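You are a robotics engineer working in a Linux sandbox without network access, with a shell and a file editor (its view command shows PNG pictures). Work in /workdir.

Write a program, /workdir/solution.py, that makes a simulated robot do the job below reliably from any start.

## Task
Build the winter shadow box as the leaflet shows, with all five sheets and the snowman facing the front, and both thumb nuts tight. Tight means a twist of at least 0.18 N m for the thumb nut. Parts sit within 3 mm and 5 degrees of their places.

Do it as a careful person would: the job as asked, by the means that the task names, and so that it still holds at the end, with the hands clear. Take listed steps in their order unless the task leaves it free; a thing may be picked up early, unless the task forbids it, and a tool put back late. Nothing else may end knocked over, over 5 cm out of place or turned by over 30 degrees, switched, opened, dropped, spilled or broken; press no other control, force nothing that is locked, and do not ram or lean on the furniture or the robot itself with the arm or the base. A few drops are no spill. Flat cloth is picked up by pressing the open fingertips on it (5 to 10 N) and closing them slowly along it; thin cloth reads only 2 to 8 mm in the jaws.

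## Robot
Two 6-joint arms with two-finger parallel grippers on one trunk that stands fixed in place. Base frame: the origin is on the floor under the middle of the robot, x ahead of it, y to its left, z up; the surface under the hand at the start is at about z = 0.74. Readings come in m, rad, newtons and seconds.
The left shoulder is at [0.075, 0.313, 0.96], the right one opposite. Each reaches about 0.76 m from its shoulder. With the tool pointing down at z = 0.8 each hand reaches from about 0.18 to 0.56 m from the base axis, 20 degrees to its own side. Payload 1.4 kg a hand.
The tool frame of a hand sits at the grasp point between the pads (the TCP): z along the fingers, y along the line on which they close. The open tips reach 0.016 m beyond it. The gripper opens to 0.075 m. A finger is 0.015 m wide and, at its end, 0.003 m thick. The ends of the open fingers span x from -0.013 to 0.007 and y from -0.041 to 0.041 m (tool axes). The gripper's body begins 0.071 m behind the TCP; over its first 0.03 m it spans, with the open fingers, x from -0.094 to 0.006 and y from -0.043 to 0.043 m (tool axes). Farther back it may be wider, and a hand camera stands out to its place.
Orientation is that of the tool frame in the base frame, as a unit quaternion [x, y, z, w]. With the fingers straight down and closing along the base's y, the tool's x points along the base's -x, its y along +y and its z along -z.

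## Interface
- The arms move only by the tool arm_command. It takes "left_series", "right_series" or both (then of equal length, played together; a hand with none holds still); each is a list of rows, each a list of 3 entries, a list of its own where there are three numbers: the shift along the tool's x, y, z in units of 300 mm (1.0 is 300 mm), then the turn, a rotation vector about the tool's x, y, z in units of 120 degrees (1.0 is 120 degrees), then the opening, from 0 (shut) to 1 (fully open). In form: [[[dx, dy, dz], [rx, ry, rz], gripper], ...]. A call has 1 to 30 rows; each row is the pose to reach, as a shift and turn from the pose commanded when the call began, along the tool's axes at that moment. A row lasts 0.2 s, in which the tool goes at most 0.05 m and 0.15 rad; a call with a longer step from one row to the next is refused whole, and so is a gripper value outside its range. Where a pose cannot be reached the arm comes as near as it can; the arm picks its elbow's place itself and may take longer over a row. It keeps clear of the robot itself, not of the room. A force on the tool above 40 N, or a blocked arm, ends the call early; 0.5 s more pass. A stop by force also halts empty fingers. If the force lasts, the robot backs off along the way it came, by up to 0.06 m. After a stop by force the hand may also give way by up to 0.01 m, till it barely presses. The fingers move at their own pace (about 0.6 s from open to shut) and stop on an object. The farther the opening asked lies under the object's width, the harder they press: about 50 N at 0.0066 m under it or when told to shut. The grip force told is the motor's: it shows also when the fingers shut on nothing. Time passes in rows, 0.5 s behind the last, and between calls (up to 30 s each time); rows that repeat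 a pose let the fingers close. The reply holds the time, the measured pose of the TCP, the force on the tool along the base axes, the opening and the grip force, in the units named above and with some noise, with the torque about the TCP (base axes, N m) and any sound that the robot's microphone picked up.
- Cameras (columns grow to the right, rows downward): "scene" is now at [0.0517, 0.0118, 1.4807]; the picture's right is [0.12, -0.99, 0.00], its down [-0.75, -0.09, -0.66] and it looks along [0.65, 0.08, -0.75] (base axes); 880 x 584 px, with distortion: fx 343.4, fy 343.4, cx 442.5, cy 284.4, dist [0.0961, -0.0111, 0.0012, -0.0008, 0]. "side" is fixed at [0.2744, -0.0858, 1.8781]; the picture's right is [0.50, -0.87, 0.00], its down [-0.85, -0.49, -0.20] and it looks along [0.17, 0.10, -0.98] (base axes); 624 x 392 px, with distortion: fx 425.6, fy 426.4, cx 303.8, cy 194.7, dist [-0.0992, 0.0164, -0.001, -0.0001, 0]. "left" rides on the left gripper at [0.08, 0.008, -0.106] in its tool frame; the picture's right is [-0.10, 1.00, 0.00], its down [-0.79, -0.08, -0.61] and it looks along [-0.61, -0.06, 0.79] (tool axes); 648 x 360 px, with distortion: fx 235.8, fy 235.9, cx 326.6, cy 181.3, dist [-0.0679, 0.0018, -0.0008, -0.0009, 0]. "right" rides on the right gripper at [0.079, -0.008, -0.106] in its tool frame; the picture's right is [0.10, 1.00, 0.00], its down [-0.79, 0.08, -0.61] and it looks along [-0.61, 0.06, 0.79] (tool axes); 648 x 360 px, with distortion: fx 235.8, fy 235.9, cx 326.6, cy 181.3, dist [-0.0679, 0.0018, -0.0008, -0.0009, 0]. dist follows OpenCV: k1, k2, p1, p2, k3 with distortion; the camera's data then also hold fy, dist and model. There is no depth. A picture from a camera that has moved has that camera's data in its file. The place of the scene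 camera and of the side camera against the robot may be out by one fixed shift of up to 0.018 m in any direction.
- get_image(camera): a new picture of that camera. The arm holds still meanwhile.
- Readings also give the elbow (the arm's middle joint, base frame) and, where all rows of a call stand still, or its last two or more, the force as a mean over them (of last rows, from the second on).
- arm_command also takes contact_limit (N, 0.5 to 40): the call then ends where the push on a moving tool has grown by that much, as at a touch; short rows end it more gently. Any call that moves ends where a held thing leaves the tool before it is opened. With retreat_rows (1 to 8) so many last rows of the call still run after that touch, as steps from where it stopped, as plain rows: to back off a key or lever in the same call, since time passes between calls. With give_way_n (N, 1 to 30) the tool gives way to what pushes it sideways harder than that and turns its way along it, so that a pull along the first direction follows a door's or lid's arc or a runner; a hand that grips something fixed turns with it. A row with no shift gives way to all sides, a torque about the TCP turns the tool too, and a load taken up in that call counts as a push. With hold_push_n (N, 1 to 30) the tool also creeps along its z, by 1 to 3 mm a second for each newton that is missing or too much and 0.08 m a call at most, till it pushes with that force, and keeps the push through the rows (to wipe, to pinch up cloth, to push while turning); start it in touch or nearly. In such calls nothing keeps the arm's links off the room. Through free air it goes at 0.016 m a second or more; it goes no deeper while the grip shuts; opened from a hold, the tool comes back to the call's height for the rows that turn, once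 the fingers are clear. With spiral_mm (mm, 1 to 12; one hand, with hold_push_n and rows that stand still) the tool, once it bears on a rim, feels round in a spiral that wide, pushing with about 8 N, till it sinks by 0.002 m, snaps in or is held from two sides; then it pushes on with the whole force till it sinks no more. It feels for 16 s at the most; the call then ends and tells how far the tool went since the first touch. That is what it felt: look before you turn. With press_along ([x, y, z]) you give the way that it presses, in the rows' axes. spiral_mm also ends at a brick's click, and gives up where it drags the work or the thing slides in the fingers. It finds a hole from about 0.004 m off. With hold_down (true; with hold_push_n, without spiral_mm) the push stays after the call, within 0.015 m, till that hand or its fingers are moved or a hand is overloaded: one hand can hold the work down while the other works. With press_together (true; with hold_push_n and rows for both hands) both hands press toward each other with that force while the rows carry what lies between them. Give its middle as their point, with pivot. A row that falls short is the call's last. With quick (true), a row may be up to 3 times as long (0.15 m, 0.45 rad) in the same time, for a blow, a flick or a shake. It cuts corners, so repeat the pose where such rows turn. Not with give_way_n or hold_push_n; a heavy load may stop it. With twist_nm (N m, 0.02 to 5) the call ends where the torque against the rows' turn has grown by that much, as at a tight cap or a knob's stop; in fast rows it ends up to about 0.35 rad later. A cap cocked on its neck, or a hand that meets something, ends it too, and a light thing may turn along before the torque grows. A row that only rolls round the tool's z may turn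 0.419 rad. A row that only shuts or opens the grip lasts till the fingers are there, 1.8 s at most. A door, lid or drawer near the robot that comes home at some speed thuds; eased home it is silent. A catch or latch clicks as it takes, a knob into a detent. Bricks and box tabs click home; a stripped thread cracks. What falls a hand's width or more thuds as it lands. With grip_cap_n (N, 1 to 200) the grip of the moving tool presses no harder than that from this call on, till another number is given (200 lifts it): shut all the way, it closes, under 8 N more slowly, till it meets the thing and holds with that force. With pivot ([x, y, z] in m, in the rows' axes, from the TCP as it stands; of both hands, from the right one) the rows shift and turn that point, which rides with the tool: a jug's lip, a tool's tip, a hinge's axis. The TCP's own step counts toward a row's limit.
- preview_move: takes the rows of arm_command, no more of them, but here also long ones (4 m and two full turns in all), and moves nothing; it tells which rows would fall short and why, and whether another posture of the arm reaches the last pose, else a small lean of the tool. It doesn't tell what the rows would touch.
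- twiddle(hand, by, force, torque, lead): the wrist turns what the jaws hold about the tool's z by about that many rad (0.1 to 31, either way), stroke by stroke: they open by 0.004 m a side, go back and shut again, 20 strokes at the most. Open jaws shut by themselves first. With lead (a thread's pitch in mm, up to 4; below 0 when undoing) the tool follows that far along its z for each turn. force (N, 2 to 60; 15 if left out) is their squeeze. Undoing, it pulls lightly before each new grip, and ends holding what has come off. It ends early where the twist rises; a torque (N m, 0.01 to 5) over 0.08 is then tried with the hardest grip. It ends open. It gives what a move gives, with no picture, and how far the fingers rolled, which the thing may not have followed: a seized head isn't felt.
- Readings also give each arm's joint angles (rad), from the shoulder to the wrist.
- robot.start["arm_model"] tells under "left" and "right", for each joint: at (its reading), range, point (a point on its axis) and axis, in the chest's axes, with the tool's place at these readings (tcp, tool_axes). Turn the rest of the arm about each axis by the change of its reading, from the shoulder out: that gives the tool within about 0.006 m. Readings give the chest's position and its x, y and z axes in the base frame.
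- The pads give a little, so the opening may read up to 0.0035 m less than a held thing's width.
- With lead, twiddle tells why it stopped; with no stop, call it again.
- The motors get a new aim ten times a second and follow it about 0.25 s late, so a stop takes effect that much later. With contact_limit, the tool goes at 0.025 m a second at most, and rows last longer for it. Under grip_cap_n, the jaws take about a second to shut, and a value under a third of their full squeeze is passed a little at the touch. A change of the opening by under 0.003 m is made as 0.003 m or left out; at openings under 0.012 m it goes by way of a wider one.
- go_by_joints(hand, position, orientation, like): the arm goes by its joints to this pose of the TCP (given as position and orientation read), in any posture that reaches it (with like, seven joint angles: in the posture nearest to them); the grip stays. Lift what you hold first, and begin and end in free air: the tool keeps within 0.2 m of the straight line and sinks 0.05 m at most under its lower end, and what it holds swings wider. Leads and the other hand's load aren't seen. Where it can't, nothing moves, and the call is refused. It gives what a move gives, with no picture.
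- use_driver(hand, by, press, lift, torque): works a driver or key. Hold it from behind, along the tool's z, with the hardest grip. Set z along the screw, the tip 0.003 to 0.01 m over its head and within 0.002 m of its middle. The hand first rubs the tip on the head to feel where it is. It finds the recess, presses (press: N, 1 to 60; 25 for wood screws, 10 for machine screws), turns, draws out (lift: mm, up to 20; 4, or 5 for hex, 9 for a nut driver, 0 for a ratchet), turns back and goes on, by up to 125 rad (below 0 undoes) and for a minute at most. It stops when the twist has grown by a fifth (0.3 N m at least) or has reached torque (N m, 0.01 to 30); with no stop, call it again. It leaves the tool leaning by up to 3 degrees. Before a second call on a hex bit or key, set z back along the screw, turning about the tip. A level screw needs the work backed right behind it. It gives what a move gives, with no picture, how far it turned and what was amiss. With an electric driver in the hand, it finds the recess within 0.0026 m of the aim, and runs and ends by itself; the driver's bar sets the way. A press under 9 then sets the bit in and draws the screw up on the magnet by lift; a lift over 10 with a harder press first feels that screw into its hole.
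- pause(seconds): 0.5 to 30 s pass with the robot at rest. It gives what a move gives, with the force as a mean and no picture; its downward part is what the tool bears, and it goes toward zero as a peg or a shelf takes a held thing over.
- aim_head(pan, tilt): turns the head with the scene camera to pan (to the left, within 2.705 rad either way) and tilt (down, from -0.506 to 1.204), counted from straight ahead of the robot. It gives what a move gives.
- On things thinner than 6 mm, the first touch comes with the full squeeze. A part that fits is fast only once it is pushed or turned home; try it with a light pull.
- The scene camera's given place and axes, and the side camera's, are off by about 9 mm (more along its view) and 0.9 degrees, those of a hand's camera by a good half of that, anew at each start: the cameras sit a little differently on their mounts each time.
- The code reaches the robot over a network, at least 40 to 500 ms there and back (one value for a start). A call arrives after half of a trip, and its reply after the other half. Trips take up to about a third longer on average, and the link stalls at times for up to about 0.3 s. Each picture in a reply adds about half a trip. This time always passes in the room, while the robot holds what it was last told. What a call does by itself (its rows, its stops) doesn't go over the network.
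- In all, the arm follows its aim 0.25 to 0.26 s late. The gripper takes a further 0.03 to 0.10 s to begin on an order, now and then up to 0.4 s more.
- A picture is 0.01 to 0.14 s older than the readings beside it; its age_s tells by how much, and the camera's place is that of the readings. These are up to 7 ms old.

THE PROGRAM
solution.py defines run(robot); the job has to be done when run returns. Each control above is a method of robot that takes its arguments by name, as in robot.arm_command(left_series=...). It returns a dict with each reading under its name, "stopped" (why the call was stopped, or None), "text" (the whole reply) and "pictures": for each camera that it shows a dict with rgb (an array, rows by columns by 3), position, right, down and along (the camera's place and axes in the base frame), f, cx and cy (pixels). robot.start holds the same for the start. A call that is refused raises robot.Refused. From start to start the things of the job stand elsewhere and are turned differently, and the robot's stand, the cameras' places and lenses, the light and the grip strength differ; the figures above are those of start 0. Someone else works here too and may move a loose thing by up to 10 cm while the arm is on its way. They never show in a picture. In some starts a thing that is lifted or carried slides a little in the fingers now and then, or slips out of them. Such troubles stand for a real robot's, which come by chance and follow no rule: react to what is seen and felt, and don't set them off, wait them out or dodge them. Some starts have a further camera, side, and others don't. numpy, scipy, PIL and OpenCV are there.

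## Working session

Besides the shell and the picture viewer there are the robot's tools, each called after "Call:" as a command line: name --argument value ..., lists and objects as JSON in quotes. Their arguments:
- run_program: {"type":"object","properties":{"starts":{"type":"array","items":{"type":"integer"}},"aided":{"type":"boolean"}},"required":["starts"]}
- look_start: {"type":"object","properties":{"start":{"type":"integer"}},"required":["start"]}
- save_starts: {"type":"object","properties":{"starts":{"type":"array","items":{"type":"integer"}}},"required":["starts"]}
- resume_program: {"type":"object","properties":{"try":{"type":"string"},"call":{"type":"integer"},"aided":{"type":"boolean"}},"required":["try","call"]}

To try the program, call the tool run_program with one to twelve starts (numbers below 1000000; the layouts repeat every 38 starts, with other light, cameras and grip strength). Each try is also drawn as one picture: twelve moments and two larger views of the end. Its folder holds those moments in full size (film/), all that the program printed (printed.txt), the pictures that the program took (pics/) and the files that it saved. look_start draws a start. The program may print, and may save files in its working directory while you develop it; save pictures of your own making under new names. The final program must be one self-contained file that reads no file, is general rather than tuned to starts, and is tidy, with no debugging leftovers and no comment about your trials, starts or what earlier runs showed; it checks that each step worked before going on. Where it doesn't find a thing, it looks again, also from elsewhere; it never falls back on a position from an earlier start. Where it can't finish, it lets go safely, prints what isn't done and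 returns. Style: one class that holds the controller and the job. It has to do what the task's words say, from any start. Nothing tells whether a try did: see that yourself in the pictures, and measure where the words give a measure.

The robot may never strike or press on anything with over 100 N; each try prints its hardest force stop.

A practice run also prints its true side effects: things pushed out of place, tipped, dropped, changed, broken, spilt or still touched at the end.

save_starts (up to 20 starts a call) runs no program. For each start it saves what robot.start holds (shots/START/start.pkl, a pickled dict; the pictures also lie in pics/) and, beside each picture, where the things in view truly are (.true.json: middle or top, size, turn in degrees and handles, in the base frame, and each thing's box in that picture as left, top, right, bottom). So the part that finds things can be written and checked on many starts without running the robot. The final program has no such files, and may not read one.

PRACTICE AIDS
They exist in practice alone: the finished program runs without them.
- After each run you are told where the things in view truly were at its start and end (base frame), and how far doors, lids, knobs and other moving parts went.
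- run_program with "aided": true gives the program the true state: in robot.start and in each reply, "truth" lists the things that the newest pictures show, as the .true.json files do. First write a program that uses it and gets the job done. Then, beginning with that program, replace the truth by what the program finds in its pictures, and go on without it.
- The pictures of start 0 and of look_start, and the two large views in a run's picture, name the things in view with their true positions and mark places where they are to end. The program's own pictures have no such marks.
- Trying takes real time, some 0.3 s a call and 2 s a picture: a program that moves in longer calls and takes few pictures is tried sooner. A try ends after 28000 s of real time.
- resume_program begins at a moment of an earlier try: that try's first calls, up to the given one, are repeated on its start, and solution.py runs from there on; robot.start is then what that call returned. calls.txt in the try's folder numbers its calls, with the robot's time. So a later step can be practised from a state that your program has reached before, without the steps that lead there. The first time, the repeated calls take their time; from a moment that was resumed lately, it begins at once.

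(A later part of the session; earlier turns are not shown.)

Call:
run_program --starts '[400,401,402,403,404,405,406,407,408,409,410,411]' --aided true

```text
start 400: the program crashed; ended at 373 s after 209 calls; force stops 0; side effects: none; picture: runs/062_start400/film.png
truly, at the start (base frame, m): night sky sheet middle [0.482, 0.223, 0.799], turned -90.0 degrees; village sheet middle [0.617, 0.223, 0.799], turned -90.0 degrees; fir wood sheet middle [0.437, 0.223, 0.799], turned -90.0 degrees; snowdrift sheet middle [0.572, 0.223, 0.799], turned -90.0 degrees; front arch sheet middle [0.527, 0.223, 0.799], turned -90.0 degrees; shadow box roof middle [0.585, -0.24, 0.764], turned -90.0 degrees; wooden snowman figure middle [0.342, -0.282, 0.752], turned 83.0 degrees; wooden fir figure middle [0.436, -0.387, 0.77], turned 21.0 degrees; thumb nut middle [0.487, -0.197, 0.755], turned -64.0 degrees; thumb nut middle [0.452, -0.256, 0.755], turned 13.0 degrees
truly, at the end (base frame, m): night sky sheet middle [0.448, -0.015, 0.811], turned -90.0 degrees; village sheet middle [0.428, -0.014, 0.811], turned -90.0 degrees; fir wood sheet middle [0.315, 0.222, 0.799], turned -90.0 degrees; snowdrift sheet middle [0.45, 0.221, 0.799], turned -90.0 degrees; front arch sheet middle [0.405, 0.221, 0.799], turned -90.0 degrees; shadow box roof middle [0.462, -0.242, 0.764], turned -90.0 degrees; wooden snowman figure middle [0.293, -0.157, 0.778], turned -108.0 degrees; wooden fir figure middle [0.307, -0.354, 0.779], turned 82.0 degrees; thumb nut middle [0.363, -0.198, 0.755], turned -64.0 degrees; thumb nut middle [0.329, -0.257, 0.755], turned 13.0 degrees; shadow box frame middle [0.388, -0.014, 0.815], turned -90.0 degrees; shadow box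 board middle [0.403, -0.014, 0.751], turned -90.0 degrees
Traceback (most recent call last):
  File "solution.py", line 2308, in run
    b.mark('end'); pickle.dump((Dev.views, Dev.log), open('rec.pkl', 'wb')); sys.stdout.close(); sys.stdout = out
    ~~~~~~^^^^^^^
  File "solution.py", line 2287, in mark
    pickle.dump(self.pack(), open(f'state_{self.robot.n}.pkl', 'wb'))
    ~~~~~~~~~~~^^^^^^^^^^^^^^^^^^^^^^^^^^^^^^^^^^^^^^^^^^^^^^^^^^^^^^
AttributeError: Can't get local object 'arm_drop.<locals>.patched'

start 401: the program crashed; ended at 241 s after 128 calls; force stops 0; side effects: none; picture: runs/062_start401/film.png
truly, at the start (base frame, m): night sky sheet middle [0.482, 0.173, 0.799], turned -90.0 degrees; village sheet middle [0.617, 0.173, 0.799], turned -90.0 degrees; fir wood sheet middle [0.437, 0.173, 0.799], turned -90.0 degrees; snowdrift sheet middle [0.572, 0.173, 0.799], turned -90.0 degrees; front arch sheet middle [0.527, 0.173, 0.799], turned -90.0 degrees; shadow box roof middle [0.585, -0.29, 0.764], turned -90.0 degrees; wooden snowman figure middle [0.598, -0.437, 0.769], turned -22.0 degrees; wooden fir figure middle [0.407, -0.317, 0.779], turned 26.0 degrees; thumb nut middle [0.472, -0.202, 0.755], turned 90.0 degrees; thumb nut middle [0.424, -0.232, 0.755], turned -132.0 degrees
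truly, at the end (base frame, m): night sky sheet middle [0.366, 0.173, 0.799], turned -90.0 degrees; village sheet middle [0.501, 0.172, 0.799], turned -90.0 degrees; fir wood sheet middle [0.321, 0.173, 0.799], turned -90.0 degrees; snowdrift sheet middle [0.456, 0.172, 0.799], turned -90.0 degrees; front arch sheet middle [0.411, 0.173, 0.799], turned -90.0 degrees; shadow box roof middle [0.469, -0.29, 0.764], turned -90.0 degrees; wooden snowman figure middle [0.344, -0.399, 0.778], turned -51.0 degrees; wooden fir figure middle [0.295, -0.326, 0.779], turned 18.0 degrees; thumb nut middle [0.355, -0.202, 0.755], turned 90.0 degrees; thumb nut middle [0.307, -0.232, 0.755], turned -132.0 degrees; shadow box frame middle [0.394, -0.062, 0.815], turned -90.0 degrees; shadow box board middle [0.409, -0.062, 0.751], turned -90.0 degrees
Traceback (most recent call last):
  File "solution.py", line 2308, in run
    b.mark('end'); pickle.dump((Dev.views, Dev.log), open('rec.pkl', 'wb')); sys.stdout.close(); sys.stdout = out
    ~~~~~~^^^^^^^
  File "solution.py", line 2287, in mark
    pickle.dump(self.pack(), open(f'state_{self.robot.n}.pkl', 'wb'))
    ~~~~~~~~~~~^^^^^^^^^^^^^^^^^^^^^^^^^^^^^^^^^^^^^^^^^^^^^^^^^^^^^^
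AttributeError: Can't get local object 'arm_drop.<locals>.patched'

start 402: the program crashed; ended at 261 s after 137 calls; force stops 0; side effects: none; picture: runs/062_start402/film.png
truly, at the start (base frame, m): night sky sheet middle [0.532, 0.223, 0.799], turned -90.0 degrees; village sheet middle [0.667, 0.223, 0.799], turned -90.0 degrees; fir wood sheet middle [0.487, 0.223, 0.799], turned -90.0 degrees; snowdrift sheet middle [0.622, 0.223, 0.799], turned -90.0 degrees; front arch sheet middle [0.577, 0.223, 0.799], turned -90.0 degrees; shadow box roof middle [0.64, -0.32, 0.764], turned -59.0 degrees; wooden snowman figure middle [0.477, -0.162, 0.778], turned -151.0 degrees; wooden fir figure middle [0.392, -0.367, 0.752], turned 36.0 degrees; thumb nut middle [0.522, -0.152, 0.755], turned 90.0 degrees; thumb nut middle [0.487, -0.212, 0.755], turned 90.0 degrees; shadow box frame middle [0.563, -0.012, 0.815], turned -90.0 degrees; shadow box board middle [0.577, -0.012, 0.751], turned -90.0 degrees
truly, at the end (base frame, m): night sky sheet middle [0.456, -0.014, 0.811], turned -90.0 degrees; village sheet middle [0.501, 0.222, 0.799], turned -90.0 degrees; fir wood sheet middle [0.321, 0.222, 0.799], turned -90.0 degrees; snowdrift sheet middle [0.456, 0.222, 0.799], turned -90.0 degrees; front arch sheet middle [0.411, 0.222, 0.799], turned -90.0 degrees; shadow box roof middle [0.478, -0.32, 0.764], turned -58.0 degrees; wooden snowman figure middle [0.313, -0.163, 0.778], turned -151.0 degrees; wooden fir figure middle [0.303, -0.351, 0.779], turned 96.0 degrees; thumb nut middle [0.358, -0.153, 0.755], turned 90.0 degrees; thumb nut middle [0.323, -0.213, 0.755], turned 90.0 degrees; shadow box frame middle [0.396, -0.013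, 0.815], turned -90.0 degrees; shadow box board middle [0.41, -0.013, 0.751], turned -90.0 degrees
Traceback (most recent call last):
  File "solution.py", line 2308, in run
    b.mark('end'); pickle.dump((Dev.views, Dev.log), open('rec.pkl', 'wb')); sys.stdout.close(); sys.stdout = out
    ~~~~~~^^^^^^^
  File "solution.py", line 2287, in mark
    pickle.dump(self.pack(), open(f'state_{self.robot.n}.pkl', 'wb'))
    ~~~~~~~~~~~^^^^^^^^^^^^^^^^^^^^^^^^^^^^^^^^^^^^^^^^^^^^^^^^^^^^^^
AttributeError: Can't get local object 'arm_drop.<locals>.patched'

start 403: the program crashed; ended at 239 s after 124 calls; force stops 0; side effects: none; picture: runs/062_start403/film.png
truly, at the start (base frame, m): night sky sheet middle [0.482, 0.173, 0.799], turned -90.0 degrees; village sheet middle [0.617, 0.173, 0.799], turned -90.0 degrees; fir wood sheet middle [0.437, 0.173, 0.799], turned -90.0 degrees; snowdrift sheet middle [0.572, 0.173, 0.799], turned -90.0 degrees; front arch sheet middle [0.527, 0.173, 0.799], turned -90.0 degrees; shadow box roof middle [0.596, -0.332, 0.764], turned -77.0 degrees; wooden snowman figure middle [0.492, -0.343, 0.778], turned -82.0 degrees; wooden fir figure middle [0.352, -0.035, 0.753], turned -102.0 degrees; thumb nut middle [0.467, -0.268, 0.755], turned 164.0 degrees; thumb nut middle [0.439, -0.314, 0.755], turned 93.0 degrees
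truly, at the end (base frame, m): night sky sheet middle [0.355, 0.172, 0.799], turned -91.0 degrees; village sheet middle [0.49, 0.17, 0.799], turned -91.0 degrees; fir wood sheet middle [0.31, 0.173, 0.799], turned -91.0 degrees; snowdrift sheet middle [0.445, 0.171, 0.799], turned -91.0 degrees; front arch sheet middle [0.4, 0.171, 0.799], turned -91.0 degrees; shadow box roof middle [0.467, -0.333, 0.764], turned -78.0 degrees; wooden snowman figure middle [0.362, -0.344, 0.778], turned -82.0 degrees; wooden fir figure middle [0.291, -0.407, 0.779], turned -150.0 degrees; thumb nut middle [0.337, -0.269, 0.755], turned 164.0 degrees; thumb nut middle [0.31, -0.315, 0.755], turned 92.0 degrees; shadow box frame middle [0.382, -0.064, 0.815], turned -91.0 degrees; shadow box board middle [0.397, -0.063, 0.751], turned -91.0 degrees
Traceback (most recent call last):
  File "solution.py", line 2308, in run
    b.mark('end'); pickle.dump((Dev.views, Dev.log), open('rec.pkl', 'wb')); sys.stdout.close(); sys.stdout = out
    ~~~~~~^^^^^^^
  File "solution.py", line 2287, in mark
    pickle.dump(self.pack(), open(f'state_{self.robot.n}.pkl', 'wb'))
    ~~~~~~~~~~~^^^^^^^^^^^^^^^^^^^^^^^^^^^^^^^^^^^^^^^^^^^^^^^^^^^^^^
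AttributeError: Can't get local object 'arm_drop.<locals>.patched'

start 404: the program crashed; ended at 380 s after 222 calls; force stops 0; side effects: none; picture: runs/062_start404/film.png
truly, at the start (base frame, m): night sky sheet middle [0.532, 0.223, 0.799], turned -90.0 degrees; village sheet middle [0.667, 0.223, 0.799], turned -90.0 degrees; fir wood sheet middle [0.487, 0.223, 0.799], turned -90.0 degrees; snowdrift sheet middle [0.622, 0.223, 0.799], turned -90.0 degrees; front arch sheet middle [0.577, 0.223, 0.799], turned -90.0 degrees; shadow box roof middle [0.635, -0.24, 0.764], turned -90.0 degrees; wooden snowman figure middle [0.527, -0.386, 0.769], turned 62.0 degrees; wooden fir figure middle [0.385, -0.2, 0.752], turned -116.0 degrees; thumb nut middle [0.533, -0.163, 0.755], turned -91.0 degrees; thumb nut middle [0.487, -0.212, 0.755], turned 90.0 degrees
truly, at the end (base frame, m): night sky sheet middle [0.446, -0.015, 0.811], turned -90.0 degrees; village sheet middle [0.426, -0.014, 0.811], turned -90.0 degrees; fir wood sheet middle [0.406, -0.014, 0.811], turned -90.0 degrees; snowdrift sheet middle [0.447, 0.221, 0.799], turned -90.0 degrees; front arch sheet middle [0.402, 0.221, 0.799], turned -90.0 degrees; shadow box roof middle [0.463, -0.241, 0.764], turned -90.0 degrees; wooden snowman figure middle [0.335, -0.351, 0.778], turned -87.0 degrees; wooden fir figure middle [0.294, -0.277, 0.779], turned 73.0 degrees; thumb nut middle [0.359, -0.164, 0.755], turned -91.0 degrees; thumb nut middle [0.313, -0.213, 0.755], turned 90.0 degrees; shadow box frame middle [0.386, -0.014, 0.815], turned -90.0 degrees; shadow box board middle [0.401, -0.013, 0.751], turned -90.0 degrees
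Traceback (most recent call last):
  File "solution.py", line 2308, in run
    b.mark('end'); pickle.dump((Dev.views, Dev.log), open('rec.pkl', 'wb')); sys.stdout.close(); sys.stdout = out
    ~~~~~~^^^^^^^
  File "solution.py", line 2287, in mark
    pickle.dump(self.pack(), open(f'state_{self.robot.n}.pkl', 'wb'))
    ~~~~~~~~~~~^^^^^^^^^^^^^^^^^^^^^^^^^^^^^^^^^^^^^^^^^^^^^^^^^^^^^^
AttributeError: Can't get local object 'arm_drop.<locals>.patched'

start 405: the program crashed; ended at 409 s after 221 calls; force stops 0; side effects: none; picture: runs/062_start405/film.png
truly, at the start (base frame, m): night sky sheet middle [0.482, 0.273, 0.799], turned -90.0 degrees; village sheet middle [0.617, 0.273, 0.799], turned -90.0 degrees; fir wood sheet middle [0.437, 0.273, 0.799], turned -90.0 degrees; snowdrift sheet middle [0.572, 0.273, 0.799], turned -90.0 degrees; front arch sheet middle [0.527, 0.273, 0.799], turned -90.0 degrees; shadow box roof middle [0.593, -0.268, 0.764], turned -106.0 degrees; wooden snowman figure middle [0.408, -0.381, 0.752], turned -177.0 degrees; wooden fir figure middle [0.335, -0.201, 0.753], turned -40.0 degrees; thumb nut middle [0.472, -0.081, 0.755], turned 104.0 degrees; thumb nut middle [0.437, -0.162, 0.755], turned 90.0 degrees; shadow box frame middle [0.513, 0.038, 0.815], turned -90.0 degrees; shadow box board middle [0.527, 0.038, 0.751], turned -90.0 degrees
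truly, at the end (base frame, m): night sky sheet middle [0.443, 0.037, 0.811], turned -90.0 degrees; village sheet middle [0.423, 0.037, 0.811], turned -90.0 degrees; fir wood sheet middle [0.309, 0.272, 0.799], turned -90.0 degrees; snowdrift sheet middle [0.444, 0.272, 0.799], turned -90.0 degrees; front arch sheet middle [0.399, 0.272, 0.799], turned -90.0 degrees; shadow box roof middle [0.469, -0.269, 0.764], turned -106.0 degrees; wooden snowman figure middle [0.325, -0.304, 0.778], turned 19.0 degrees; wooden fir figure middle [0.299, -0.23, 0.779], turned -90.0 degrees; thumb nut middle [0.345, -0.082, 0.755], turned 104.0 degrees; thumb nut middle [0.311, -0.163, 0.755], turned 90.0 degrees; shadow box frame middle [0.383, 0.037, 0.815], turned -90.0 degrees; shadow box board middle [0.398, 0.037, 0.751], turned -90.0 degrees
Traceback (most recent call last):
  File "solution.py", line 2308, in run
    b.mark('end'); pickle.dump((Dev.views, Dev.log), open('rec.pkl', 'wb')); sys.stdout.close(); sys.stdout = out
    ~~~~~~^^^^^^^
  File "solution.py", line 2287, in mark
    pickle.dump(self.pack(), open(f'state_{self.robot.n}.pkl', 'wb'))
    ~~~~~~~~~~~^^^^^^^^^^^^^^^^^^^^^^^^^^^^^^^^^^^^^^^^^^^^^^^^^^^^^^
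AttributeError: Can't get local object 'arm_drop.<locals>.patched'

start 406: the program crashed; ended at 387 s after 196 calls; force stops 0; side effects: none; picture: runs/062_start406/film.png
truly, at the start (base frame, m): night sky sheet middle [0.482, 0.373, 0.799], turned -90.0 degrees; village sheet middle [0.617, 0.373, 0.799], turned -90.0 degrees; fir wood sheet middle [0.437, 0.373, 0.799], turned -90.0 degrees; snowdrift sheet middle [0.572, 0.373, 0.799], turned -90.0 degrees; front arch sheet middle [0.527, 0.373, 0.799], turned -90.0 degrees; shadow box roof middle [0.585, -0.09, 0.764], turned -90.0 degrees; wooden snowman figure middle [0.461, -0.22, 0.778], turned -41.0 degrees; wooden fir figure middle [0.382, 0.037, 0.77], turned 159.0 degrees; thumb nut middle [0.461, -0.034, 0.755], turned -51.0 degrees; thumb nut middle [0.418, -0.105, 0.755], turned -71.0 degrees
truly, at the end (base frame, m): night sky sheet middle [0.442, 0.137, 0.811], turned -90.0 degrees; village sheet middle [0.422, 0.137, 0.811], turned -90.0 degrees; fir wood sheet middle [0.402, 0.136, 0.811], turned -90.0 degrees; snowdrift sheet middle [0.437, 0.372, 0.799], turned -90.0 degrees; front arch sheet middle [0.392, 0.371, 0.799], turned -90.0 degrees; shadow box roof middle [0.459, -0.091, 0.764], turned -89.0 degrees; wooden snowman figure middle [0.336, -0.204, 0.778], turned -89.0 degrees; wooden fir figure middle [0.349, -0.1, 0.779], turned -169.0 degrees; thumb nut middle [0.334, -0.036, 0.755], turned -50.0 degrees; thumb nut middle [0.292, -0.107, 0.755], turned -70.0 degrees; shadow box frame middle [0.382, 0.136, 0.815], turned -90.0 degrees; shadow box board middle [0.396, 0.137, 0.751], turned -90.0 degrees
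Traceback (most recent call last):
  File "solution.py", line 2308, in run
    b.mark('end'); pickle.dump((Dev.views, Dev.log), open('rec.pkl', 'wb')); sys.stdout.close(); sys.stdout = out
    ~~~~~~^^^^^^^
  File "solution.py", line 2287, in mark
    pickle.dump(self.pack(), open(f'state_{self.robot.n}.pkl', 'wb'))
    ~~~~~~~~~~~^^^^^^^^^^^^^^^^^^^^^^^^^^^^^^^^^^^^^^^^^^^^^^^^^^^^^^
AttributeError: Can't get local object 'arm_drop.<locals>.patched'

start 407: the program crashed; ended at 452 s after 215 calls; force stops 0; side effects: none; picture: runs/062_start407/film.png
truly, at the start (base frame, m): night sky sheet middle [0.482, 0.323, 0.799], turned -90.0 degrees; village sheet middle [0.617, 0.323, 0.799], turned -90.0 degrees; fir wood sheet middle [0.437, 0.323, 0.799], turned -90.0 degrees; snowdrift sheet middle [0.572, 0.323, 0.799], turned -90.0 degrees; front arch sheet middle [0.527, 0.323, 0.799], turned -90.0 degrees; shadow box roof middle [0.573, -0.221, 0.764], turned 102.0 degrees; wooden snowman figure middle [0.429, -0.031, 0.778], turned 69.0 degrees; wooden fir figure middle [0.418, -0.286, 0.77], turned 169.0 degrees; thumb nut middle [0.472, -0.052, 0.755], turned 90.0 degrees; thumb nut middle [0.45, -0.15, 0.755], turned 76.0 degrees
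truly, at the end (base frame, m): night sky sheet middle [0.442, 0.088, 0.811], turned -90.0 degrees; village sheet middle [0.422, 0.088, 0.811], turned -90.0 degrees; fir wood sheet middle [0.402, 0.088, 0.811], turned -90.0 degrees; snowdrift sheet middle [0.382, 0.087, 0.811], turned -90.0 degrees; front arch sheet middle [0.397, 0.323, 0.799], turned -90.0 degrees; shadow box roof middle [0.448, -0.22, 0.764], turned 102.0 degrees; wooden snowman figure middle [0.336, -0.22, 0.778], turned -91.0 degrees; wooden fir figure middle [0.288, -0.088, 0.779], turned 102.0 degrees; thumb nut middle [0.344, -0.052, 0.755], turned 90.0 degrees; thumb nut middle [0.323, -0.15, 0.755], turned 77.0 degrees; shadow box frame middle [0.382, 0.088, 0.815], turned -90.0 degrees; shadow box board middle [0.397, 0.088, 0.751], turned -90.0 degrees
Traceback (most recent call last):
  File "solution.py", line 2308, in run
    b.mark('end'); pickle.dump((Dev.views, Dev.log), open('rec.pkl', 'wb')); sys.stdout.close(); sys.stdout = out
    ~~~~~~^^^^^^^
  File "solution.py", line 2287, in mark
    pickle.dump(self.pack(), open(f'state_{self.robot.n}.pkl', 'wb'))
    ~~~~~~~~~~~^^^^^^^^^^^^^^^^^^^^^^^^^^^^^^^^^^^^^^^^^^^^^^^^^^^^^^
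AttributeError: Can't get local object 'arm_drop.<locals>.patched'

start 408: the program crashed; ended at 235 s after 114 calls; force stops 0; side effects: none; picture: runs/062_start408/film.png
truly, at the start (base frame, m): night sky sheet middle [0.482, 0.273, 0.799], turned -90.0 degrees; village sheet middle [0.617, 0.273, 0.799], turned -90.0 degrees; fir wood sheet middle [0.437, 0.273, 0.799], turned -90.0 degrees; snowdrift sheet middle [0.572, 0.273, 0.799], turned -90.0 degrees; front arch sheet middle [0.527, 0.273, 0.799], turned -90.0 degrees; shadow box roof middle [0.6, -0.211, 0.764], turned -72.0 degrees; wooden snowman figure middle [0.467, -0.263, 0.778], turned 9.0 degrees; wooden fir figure middle [0.426, -0.215, 0.779], turned 47.0 degrees; thumb nut middle [0.472, -0.102, 0.755], turned 90.0 degrees; thumb nut middle [0.421, -0.121, 0.755], turned -63.0 degrees
truly, at the end (base frame, m): night sky sheet middle [0.434, 0.038, 0.811], turned -90.0 degrees; village sheet middle [0.479, 0.273, 0.799], turned -90.0 degrees; fir wood sheet middle [0.299, 0.273, 0.799], turned -90.0 degrees; snowdrift sheet middle [0.434, 0.273, 0.799], turned -90.0 degrees; front arch sheet middle [0.389, 0.273, 0.799], turned -90.0 degrees; shadow box roof middle [0.467, -0.21, 0.764], turned -71.0 degrees; wooden snowman figure middle [0.334, -0.263, 0.778], turned 9.0 degrees; wooden fir figure middle [0.293, -0.215, 0.779], turned 48.0 degrees; thumb nut middle [0.337, -0.102, 0.755], turned 91.0 degrees; thumb nut middle [0.286, -0.121, 0.755], turned -63.0 degrees; shadow box frame middle [0.374, 0.038, 0.815], turned -90.0 degrees; shadow box board middle [0.389, 0.039, 0.751], turned -90.0 degrees
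Traceback (most recent call last):
  File "solution.py", line 2308, in run
    b.mark('end'); pickle.dump((Dev.views, Dev.log), open('rec.pkl', 'wb')); sys.stdout.close(); sys.stdout = out
    ~~~~~~^^^^^^^
  File "solution.py", line 2287, in mark
    pickle.dump(self.pack(), open(f'state_{self.robot.n}.pkl', 'wb'))
    ~~~~~~~~~~~^^^^^^^^^^^^^^^^^^^^^^^^^^^^^^^^^^^^^^^^^^^^^^^^^^^^^^
AttributeError: Can't get local object 'arm_drop.<locals>.patched'

start 409: the program crashed; ended at 269 s after 115 calls; force stops 0; side effects: none; picture: runs/062_start409/film.png
truly, at the start (base frame, m): night sky sheet middle [0.532, 0.223, 0.799], turned -90.0 degrees; village sheet middle [0.667, 0.223, 0.799], turned -90.0 degrees; fir wood sheet middle [0.487, 0.223, 0.799], turned -90.0 degrees; snowdrift sheet middle [0.622, 0.223, 0.799], turned -90.0 degrees; front arch sheet middle [0.577, 0.223, 0.799], turned -90.0 degrees; shadow box roof middle [0.635, -0.24, 0.764], turned -90.0 degrees; wooden snowman figure middle [0.389, -0.252, 0.752], turned 61.0 degrees; wooden fir figure middle [0.461, -0.157, 0.779], turned -149.0 degrees; thumb nut middle [0.516, -0.167, 0.755], turned 135.0 degrees; thumb nut middle [0.487, -0.212, 0.755], turned 90.0 degrees
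truly, at the end (base frame, m): night sky sheet middle [0.363, 0.223, 0.799], turned -90.0 degrees; village sheet middle [0.503, 0.222, 0.799], turned -90.0 degrees; fir wood sheet middle [0.323, 0.223, 0.799], turned -90.0 degrees; snowdrift sheet middle [0.458, 0.222, 0.799], turned -90.0 degrees; front arch sheet middle [0.413, 0.223, 0.799], turned -90.0 degrees; shadow box roof middle [0.472, -0.24, 0.764], turned -90.0 degrees; wooden snowman figure middle [0.305, -0.31, 0.778], turned 90.0 degrees; wooden fir figure middle [0.296, -0.157, 0.779], turned -148.0 degrees; thumb nut middle [0.352, -0.167, 0.755], turned 135.0 degrees; thumb nut middle [0.323, -0.212, 0.755], turned 90.0 degrees; shadow box frame middle [0.396, -0.012, 0.815], turned -90.0 degrees; shadow box board middle [0.411, -0.012, 0.751], turned -90.0 degrees
Traceback (most recent call last):
  File "solution.py", line 2308, in run
    b.mark('end'); pickle.dump((Dev.views, Dev.log), open('rec.pkl', 'wb')); sys.stdout.close(); sys.stdout = out
    ~~~~~~^^^^^^^
  File "solution.py", line 2287, in mark
    pickle.dump(self.pack(), open(f'state_{self.robot.n}.pkl', 'wb'))
    ~~~~~~~~~~~^^^^^^^^^^^^^^^^^^^^^^^^^^^^^^^^^^^^^^^^^^^^^^^^^^^^^^
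AttributeError: Can't get local object 'arm_drop.<locals>.patched'

start 410: the program crashed; ended at 397 s after 202 calls; force stops 0; side effects: none; picture: runs/062_start410/film.png
truly, at the start (base frame, m): night sky sheet middle [0.482, 0.323, 0.799], turned -90.0 degrees; village sheet middle [0.617, 0.323, 0.799], turned -90.0 degrees; fir wood sheet middle [0.437, 0.323, 0.799], turned -90.0 degrees; snowdrift sheet middle [0.572, 0.323, 0.799], turned -90.0 degrees; front arch sheet middle [0.527, 0.323, 0.799], turned -90.0 degrees; shadow box roof middle [0.585, -0.14, 0.764], turned -90.0 degrees; wooden snowman figure middle [0.334, -0.172, 0.752], turned -83.0 degrees; wooden fir figure middle [0.479, -0.1, 0.779], turned 173.0 degrees; thumb nut middle [0.472, -0.028, 0.755], turned -4.0 degrees; thumb nut middle [0.455, -0.154, 0.755], turned 58.0 degrees
truly, at the end (base frame, m): night sky sheet middle [0.44, 0.089, 0.811], turned -89.0 degrees; village sheet middle [0.42, 0.088, 0.811], turned -90.0 degrees; fir wood sheet middle [0.4, 0.088, 0.811], turned -90.0 degrees; snowdrift sheet middle [0.44, 0.323, 0.799], turned -90.0 degrees; front arch sheet middle [0.391, 0.323, 0.799], turned -90.0 degrees; shadow box roof middle [0.457, -0.139, 0.764], turned -89.0 degrees; wooden snowman figure middle [0.322, -0.252, 0.778], turned 145.0 degrees; wooden fir figure middle [0.35, -0.1, 0.779], turned 174.0 degrees; thumb nut middle [0.343, -0.028, 0.755], turned -3.0 degrees; thumb nut middle [0.327, -0.154, 0.755], turned 59.0 degrees; shadow box frame middle [0.38, 0.088, 0.815], turned -90.0 degrees; shadow box board middle [0.395, 0.088, 0.751], turned -90.0 degrees
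Traceback (most recent call last):
  File "solution.py", line 2308, in run
    b.mark('end'); pickle.dump((Dev.views, Dev.log), open('rec.pkl', 'wb')); sys.stdout.close(); sys.stdout = out
    ~~~~~~^^^^^^^
  File "solution.py", line 2287, in mark
    pickle.dump(self.pack(), open(f'state_{self.robot.n}.pkl', 'wb'))
    ~~~~~~~~~~~^^^^^^^^^^^^^^^^^^^^^^^^^^^^^^^^^^^^^^^^^^^^^^^^^^^^^^
AttributeError: Can't get local object 'arm_drop.<locals>.patched'

start 411: the program crashed; ended at 397 s after 223 calls; force stops 0; side effects: none; picture: runs/062_start411/film.png
truly, at the start (base frame, m): night sky sheet middle [0.532, 0.223, 0.799], turned -90.0 degrees; village sheet middle [0.667, 0.223, 0.799], turned -90.0 degrees; fir wood sheet middle [0.487, 0.223, 0.799], turned -90.0 degrees; snowdrift sheet middle [0.622, 0.223, 0.799], turned -90.0 degrees; front arch sheet middle [0.577, 0.223, 0.799], turned -90.0 degrees; shadow box roof middle [0.635, -0.24, 0.764], turned -90.0 degrees; wooden snowman figure middle [0.467, -0.386, 0.769], turned 159.0 degrees; wooden fir figure middle [0.371, -0.027, 0.752], turned 139.0 degrees; thumb nut middle [0.522, -0.152, 0.755], turned 90.0 degrees; thumb nut middle [0.47, -0.187, 0.755], turned 174.0 degrees
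truly, at the end (base frame, m): night sky sheet middle [0.445, -0.018, 0.811], turned -90.0 degrees; village sheet middle [0.424, -0.017, 0.811], turned -90.0 degrees; fir wood sheet middle [0.405, -0.016, 0.811], turned -90.0 degrees; snowdrift sheet middle [0.385, -0.016, 0.811], turned -90.0 degrees; front arch sheet middle [0.402, 0.219, 0.799], turned -91.0 degrees; shadow box roof middle [0.46, -0.244, 0.764], turned -90.0 degrees; wooden snowman figure middle [0.288, -0.355, 0.778], turned -94.0 degrees; wooden fir figure middle [0.337, -0.265, 0.779], turned 130.0 degrees; thumb nut middle [0.346, -0.155, 0.755], turned 90.0 degrees; thumb nut middle [0.294, -0.19, 0.755], turned 174.0 degrees; shadow box frame middle [0.385, -0.017, 0.815], turned -91.0 degrees; shadow box board middle [0.399, -0.016, 0.751], turned -91.0 degrees
Traceback (most recent call last):
  File "solution.py", line 2308, in run
    b.mark('end'); pickle.dump((Dev.views, Dev.log), open('rec.pkl', 'wb')); sys.stdout.close(); sys.stdout = out
    ~~~~~~^^^^^^^
  File "solution.py", line 2287, in mark
    pickle.dump(self.pack(), open(f'state_{self.robot.n}.pkl', 'wb'))
    ~~~~~~~~~~~^^^^^^^^^^^^^^^^^^^^^^^^^^^^^^^^^^^^^^^^^^^^^^^^^^^^^^
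AttributeError: Can't get local object 'arm_drop.<locals>.patched'
```

```bash
cd /workdir && sed -i "s/b.drive=patched/Dev.drive=lambda self,*a,**k: patched(*a,**k)/; s/del b.drive/del Dev.drive/; s/drive=b.drive/drive=functools.partial(ShadowBoxBuilder.drive,b)/" drop.py b4.py && sed -i "s/    name=names\[k\]; arm_drop/    b.mark('before'); name=names[k]; arm_drop/" b4.py && python3 mk.py b4.py
```

```text
(no output)
```

Call:
run_program --starts '[401]' --aided true

```text
start 401: the program ran to its end; ended at 273 s after 146 calls; force stops 0; side effects: none; picture: runs/063_start401/film.png
truly, at the start (base frame, m): night sky sheet middle [0.482, 0.173, 0.799], turned -90.0 degrees; village sheet middle [0.617, 0.173, 0.799], turned -90.0 degrees; fir wood sheet middle [0.437, 0.173, 0.799], turned -90.0 degrees; snowdrift sheet middle [0.572, 0.173, 0.799], turned -90.0 degrees; front arch sheet middle [0.527, 0.173, 0.799], turned -90.0 degrees; shadow box roof middle [0.585, -0.29, 0.764], turned -90.0 degrees; wooden snowman figure middle [0.598, -0.437, 0.769], turned -22.0 degrees; wooden fir figure middle [0.407, -0.317, 0.779], turned 26.0 degrees; thumb nut middle [0.472, -0.202, 0.755], turned 90.0 degrees; thumb nut middle [0.424, -0.232, 0.755], turned -132.0 degrees
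truly, at the end (base frame, m): night sky sheet middle [0.341, 0.183, 0.804], turned -90.0 degrees; village sheet middle [0.5, 0.173, 0.799], turned -90.0 degrees; fir wood sheet middle [0.316, 0.174, 0.799], turned -90.0 degrees; snowdrift sheet middle [0.455, 0.173, 0.799], turned -90.0 degrees; front arch sheet middle [0.41, 0.173, 0.799], turned -90.0 degrees; shadow box roof middle [0.469, -0.289, 0.764], turned -90.0 degrees; wooden snowman figure middle [0.331, -0.398, 0.778], turned -51.0 degrees; wooden fir figure middle [0.295, -0.311, 0.779], turned 30.0 degrees; thumb nut middle [0.355, -0.201, 0.755], turned 90.0 degrees; thumb nut middle [0.307, -0.231, 0.755], turned -132.0 degrees; shadow box frame middle [0.394, -0.062, 0.815], turned -90.0 degrees; shadow box board middle [0.409, -0.061, 0.751], turned -90.0 degrees
DBG d2 16 Not done night sky [([0.341, 0.183, 0.804], -90, 30)]
=== end call 146 clock 272.6 cpu 25
```

```bash
cd /workdir && ls src && wc -l src/* && cat b4.py drop.py && cat mk.py && cat lg
```

```text
a_head.py
b_model.py
c_vision.py
d_colour.py
e_control.py
f_look.py
g_find.py
h_plan.py
i_handle.py
j_job.py
z_run.py
   244 src/a_head.py
   246 src/b_model.py
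   180 src/c_vision.py
    59 src/d_colour.py
   253 src/e_control.py
    73 src/f_look.py
   320 src/g_find.py
   151 src/h_plan.py
   313 src/i_handle.py
   419 src/j_job.py
     4 src/z_run.py
  2262 total
def arm_drop(b, name, rows):
    """opens the jaws so many rows after the sheet has been gripped"""
    left=[rows]; drive=functools.partial(ShadowBoxBuilder.drive,b)
    def patched(paths, forces=None, **o):
        hand=next(iter(paths)); path=paths[hand]
        if b.held(hand)==name and left[0] is not None:
            if left[0]>=len(path): left[0]-=len(path)
            else:
                k=left[0]; left[0]=None; del Dev.drive
                cm=b.commands(hand,path); last=b.arms[hand].sent; P=[]
                for q in cm[:k+3]:
                    G=forward(hand,np.clip(q,Q_LOW,Q_HIGH)); P+=between(last,G,0.047,0.14); last=G
                P=P[:30]; arm=b.arms[hand]
                rows=[[list(s[:3]/0.3),list(s[3:]/(120*DEG)),0.0 if i<len(P)-3 else 0.16] for i,s in enumerate(untwist(inv(arm.sent)@T) for T in P)]
                b.note(b.robot.arm_command(**{hand+'_series':rows})); arm.sent=P[-1]
                print('DROP',name,'at',(inv(b.box)@b.where(name))[:3,3]*1000)
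                b.grip(hand,0.0)
        return drive(paths,forces,**o)
    Dev.drive=lambda self,*a,**k: patched(*a,**k)
def body(b):
    rng=np.random.default_rng(int(abs(b.reading['left_position'][0]*1e4+b.reading['right_position'][1]*1e5)))
    b.insist(b.prepare); b.insist(b.bring_box_near)
    names=list(SLOTS); k=rng.choice([0,1,2,3,4,4])
    for name in names[:k]: b.complete(name)
    b.mark('before'); name=names[k]; arm_drop(b,name,int(rng.integers(7,36)))
    try: b.fit_sheet(name)
    except Trouble as t: print('TROUBLE',t)
    b.mark('dropped'); point=b.where(name)[:3,3].copy(); point[2]=b.table+0.05
    b.put(name,pose((2,2,0)))
    b.park('left'); b.park('right'); b.overview()
    for yaw,el in ((-10,55),(-75,50),(-35,75)):
        b.sight_box(b.look_at('left',point,yaw*DEG,el*DEG,0.3,PARTS))
    print('Not done',name,[(t['centre'],round(t['yaw']),t['tilt']) for t in b.robot.truth if name in t['name']])
def arm_drop(b, name, rows):
    """opens the jaws so many rows after the sheet has been gripped"""
    left=[rows]; drive=functools.partial(ShadowBoxBuilder.drive,b)
    def patched(paths, forces=None, **o):
        hand=next(iter(paths)); path=paths[hand]
        if b.held(hand)==name and left[0] is not None:
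            if left[0]>=len(path): left[0]-=len(path)
            else:
                k=left[0]; left[0]=None; del Dev.drive
                cm=b.commands(hand,path); last=b.arms[hand].sent; P=[]
                for q in cm[:k+3]:
                    G=forward(hand,np.clip(q,Q_LOW,Q_HIGH)); P+=between(last,G,0.047,0.14); last=G
                P=P[:30]; arm=b.arms[hand]
                rows=[[list(s[:3]/0.3),list(s[3:]/(120*DEG)),0.0 if i<len(P)-3 else 0.16] for i,s in enumerate(untwist(inv(arm.sent)@T) for T in P)]
                b.note(b.robot.arm_command(**{hand+'_series':rows})); arm.sent=P[-1]
                print('DROP',name,'at',(inv(b.box)@b.where(name))[:3,3]*1000)
                b.grip(hand,0.0)
        return drive(paths,forces,**o)
    Dev.drive=lambda self,*a,**k: patched(*a,**k)
import sys,glob,re,base64,zlib
src=''.join(open(f).read() for f in sorted(glob.glob('/workdir/src/[a-y]_*.py')))
if sys.argv[1]=='final':
    src=''.join(l for l in src.splitlines(True) if 'DBG' not in l)+open('/workdir/src/z_run.py').read()
else:
    st,call=None,0
    if len(sys.argv)>2:
        call=int(sys.argv[3]); st=base64.b64encode(zlib.compress(open(f'/workdir/runs/{sys.argv[2]}/state_{call}.pkl','rb').read())).decode()
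    src+=open('/workdir/dev.py').read()+f'STATE={st!r}\nCALL={call}\n'+open(sys.argv[1]).read()
compile(src,'solution.py','exec'); open('/workdir/solution.py','w').write(src)
#!/bin/bash
grep -v "^  \|Traceback\|run_path" runs/$1/log.txt | sed 's/DBG d2 [0-9]* //g; s/DBG //g'
```

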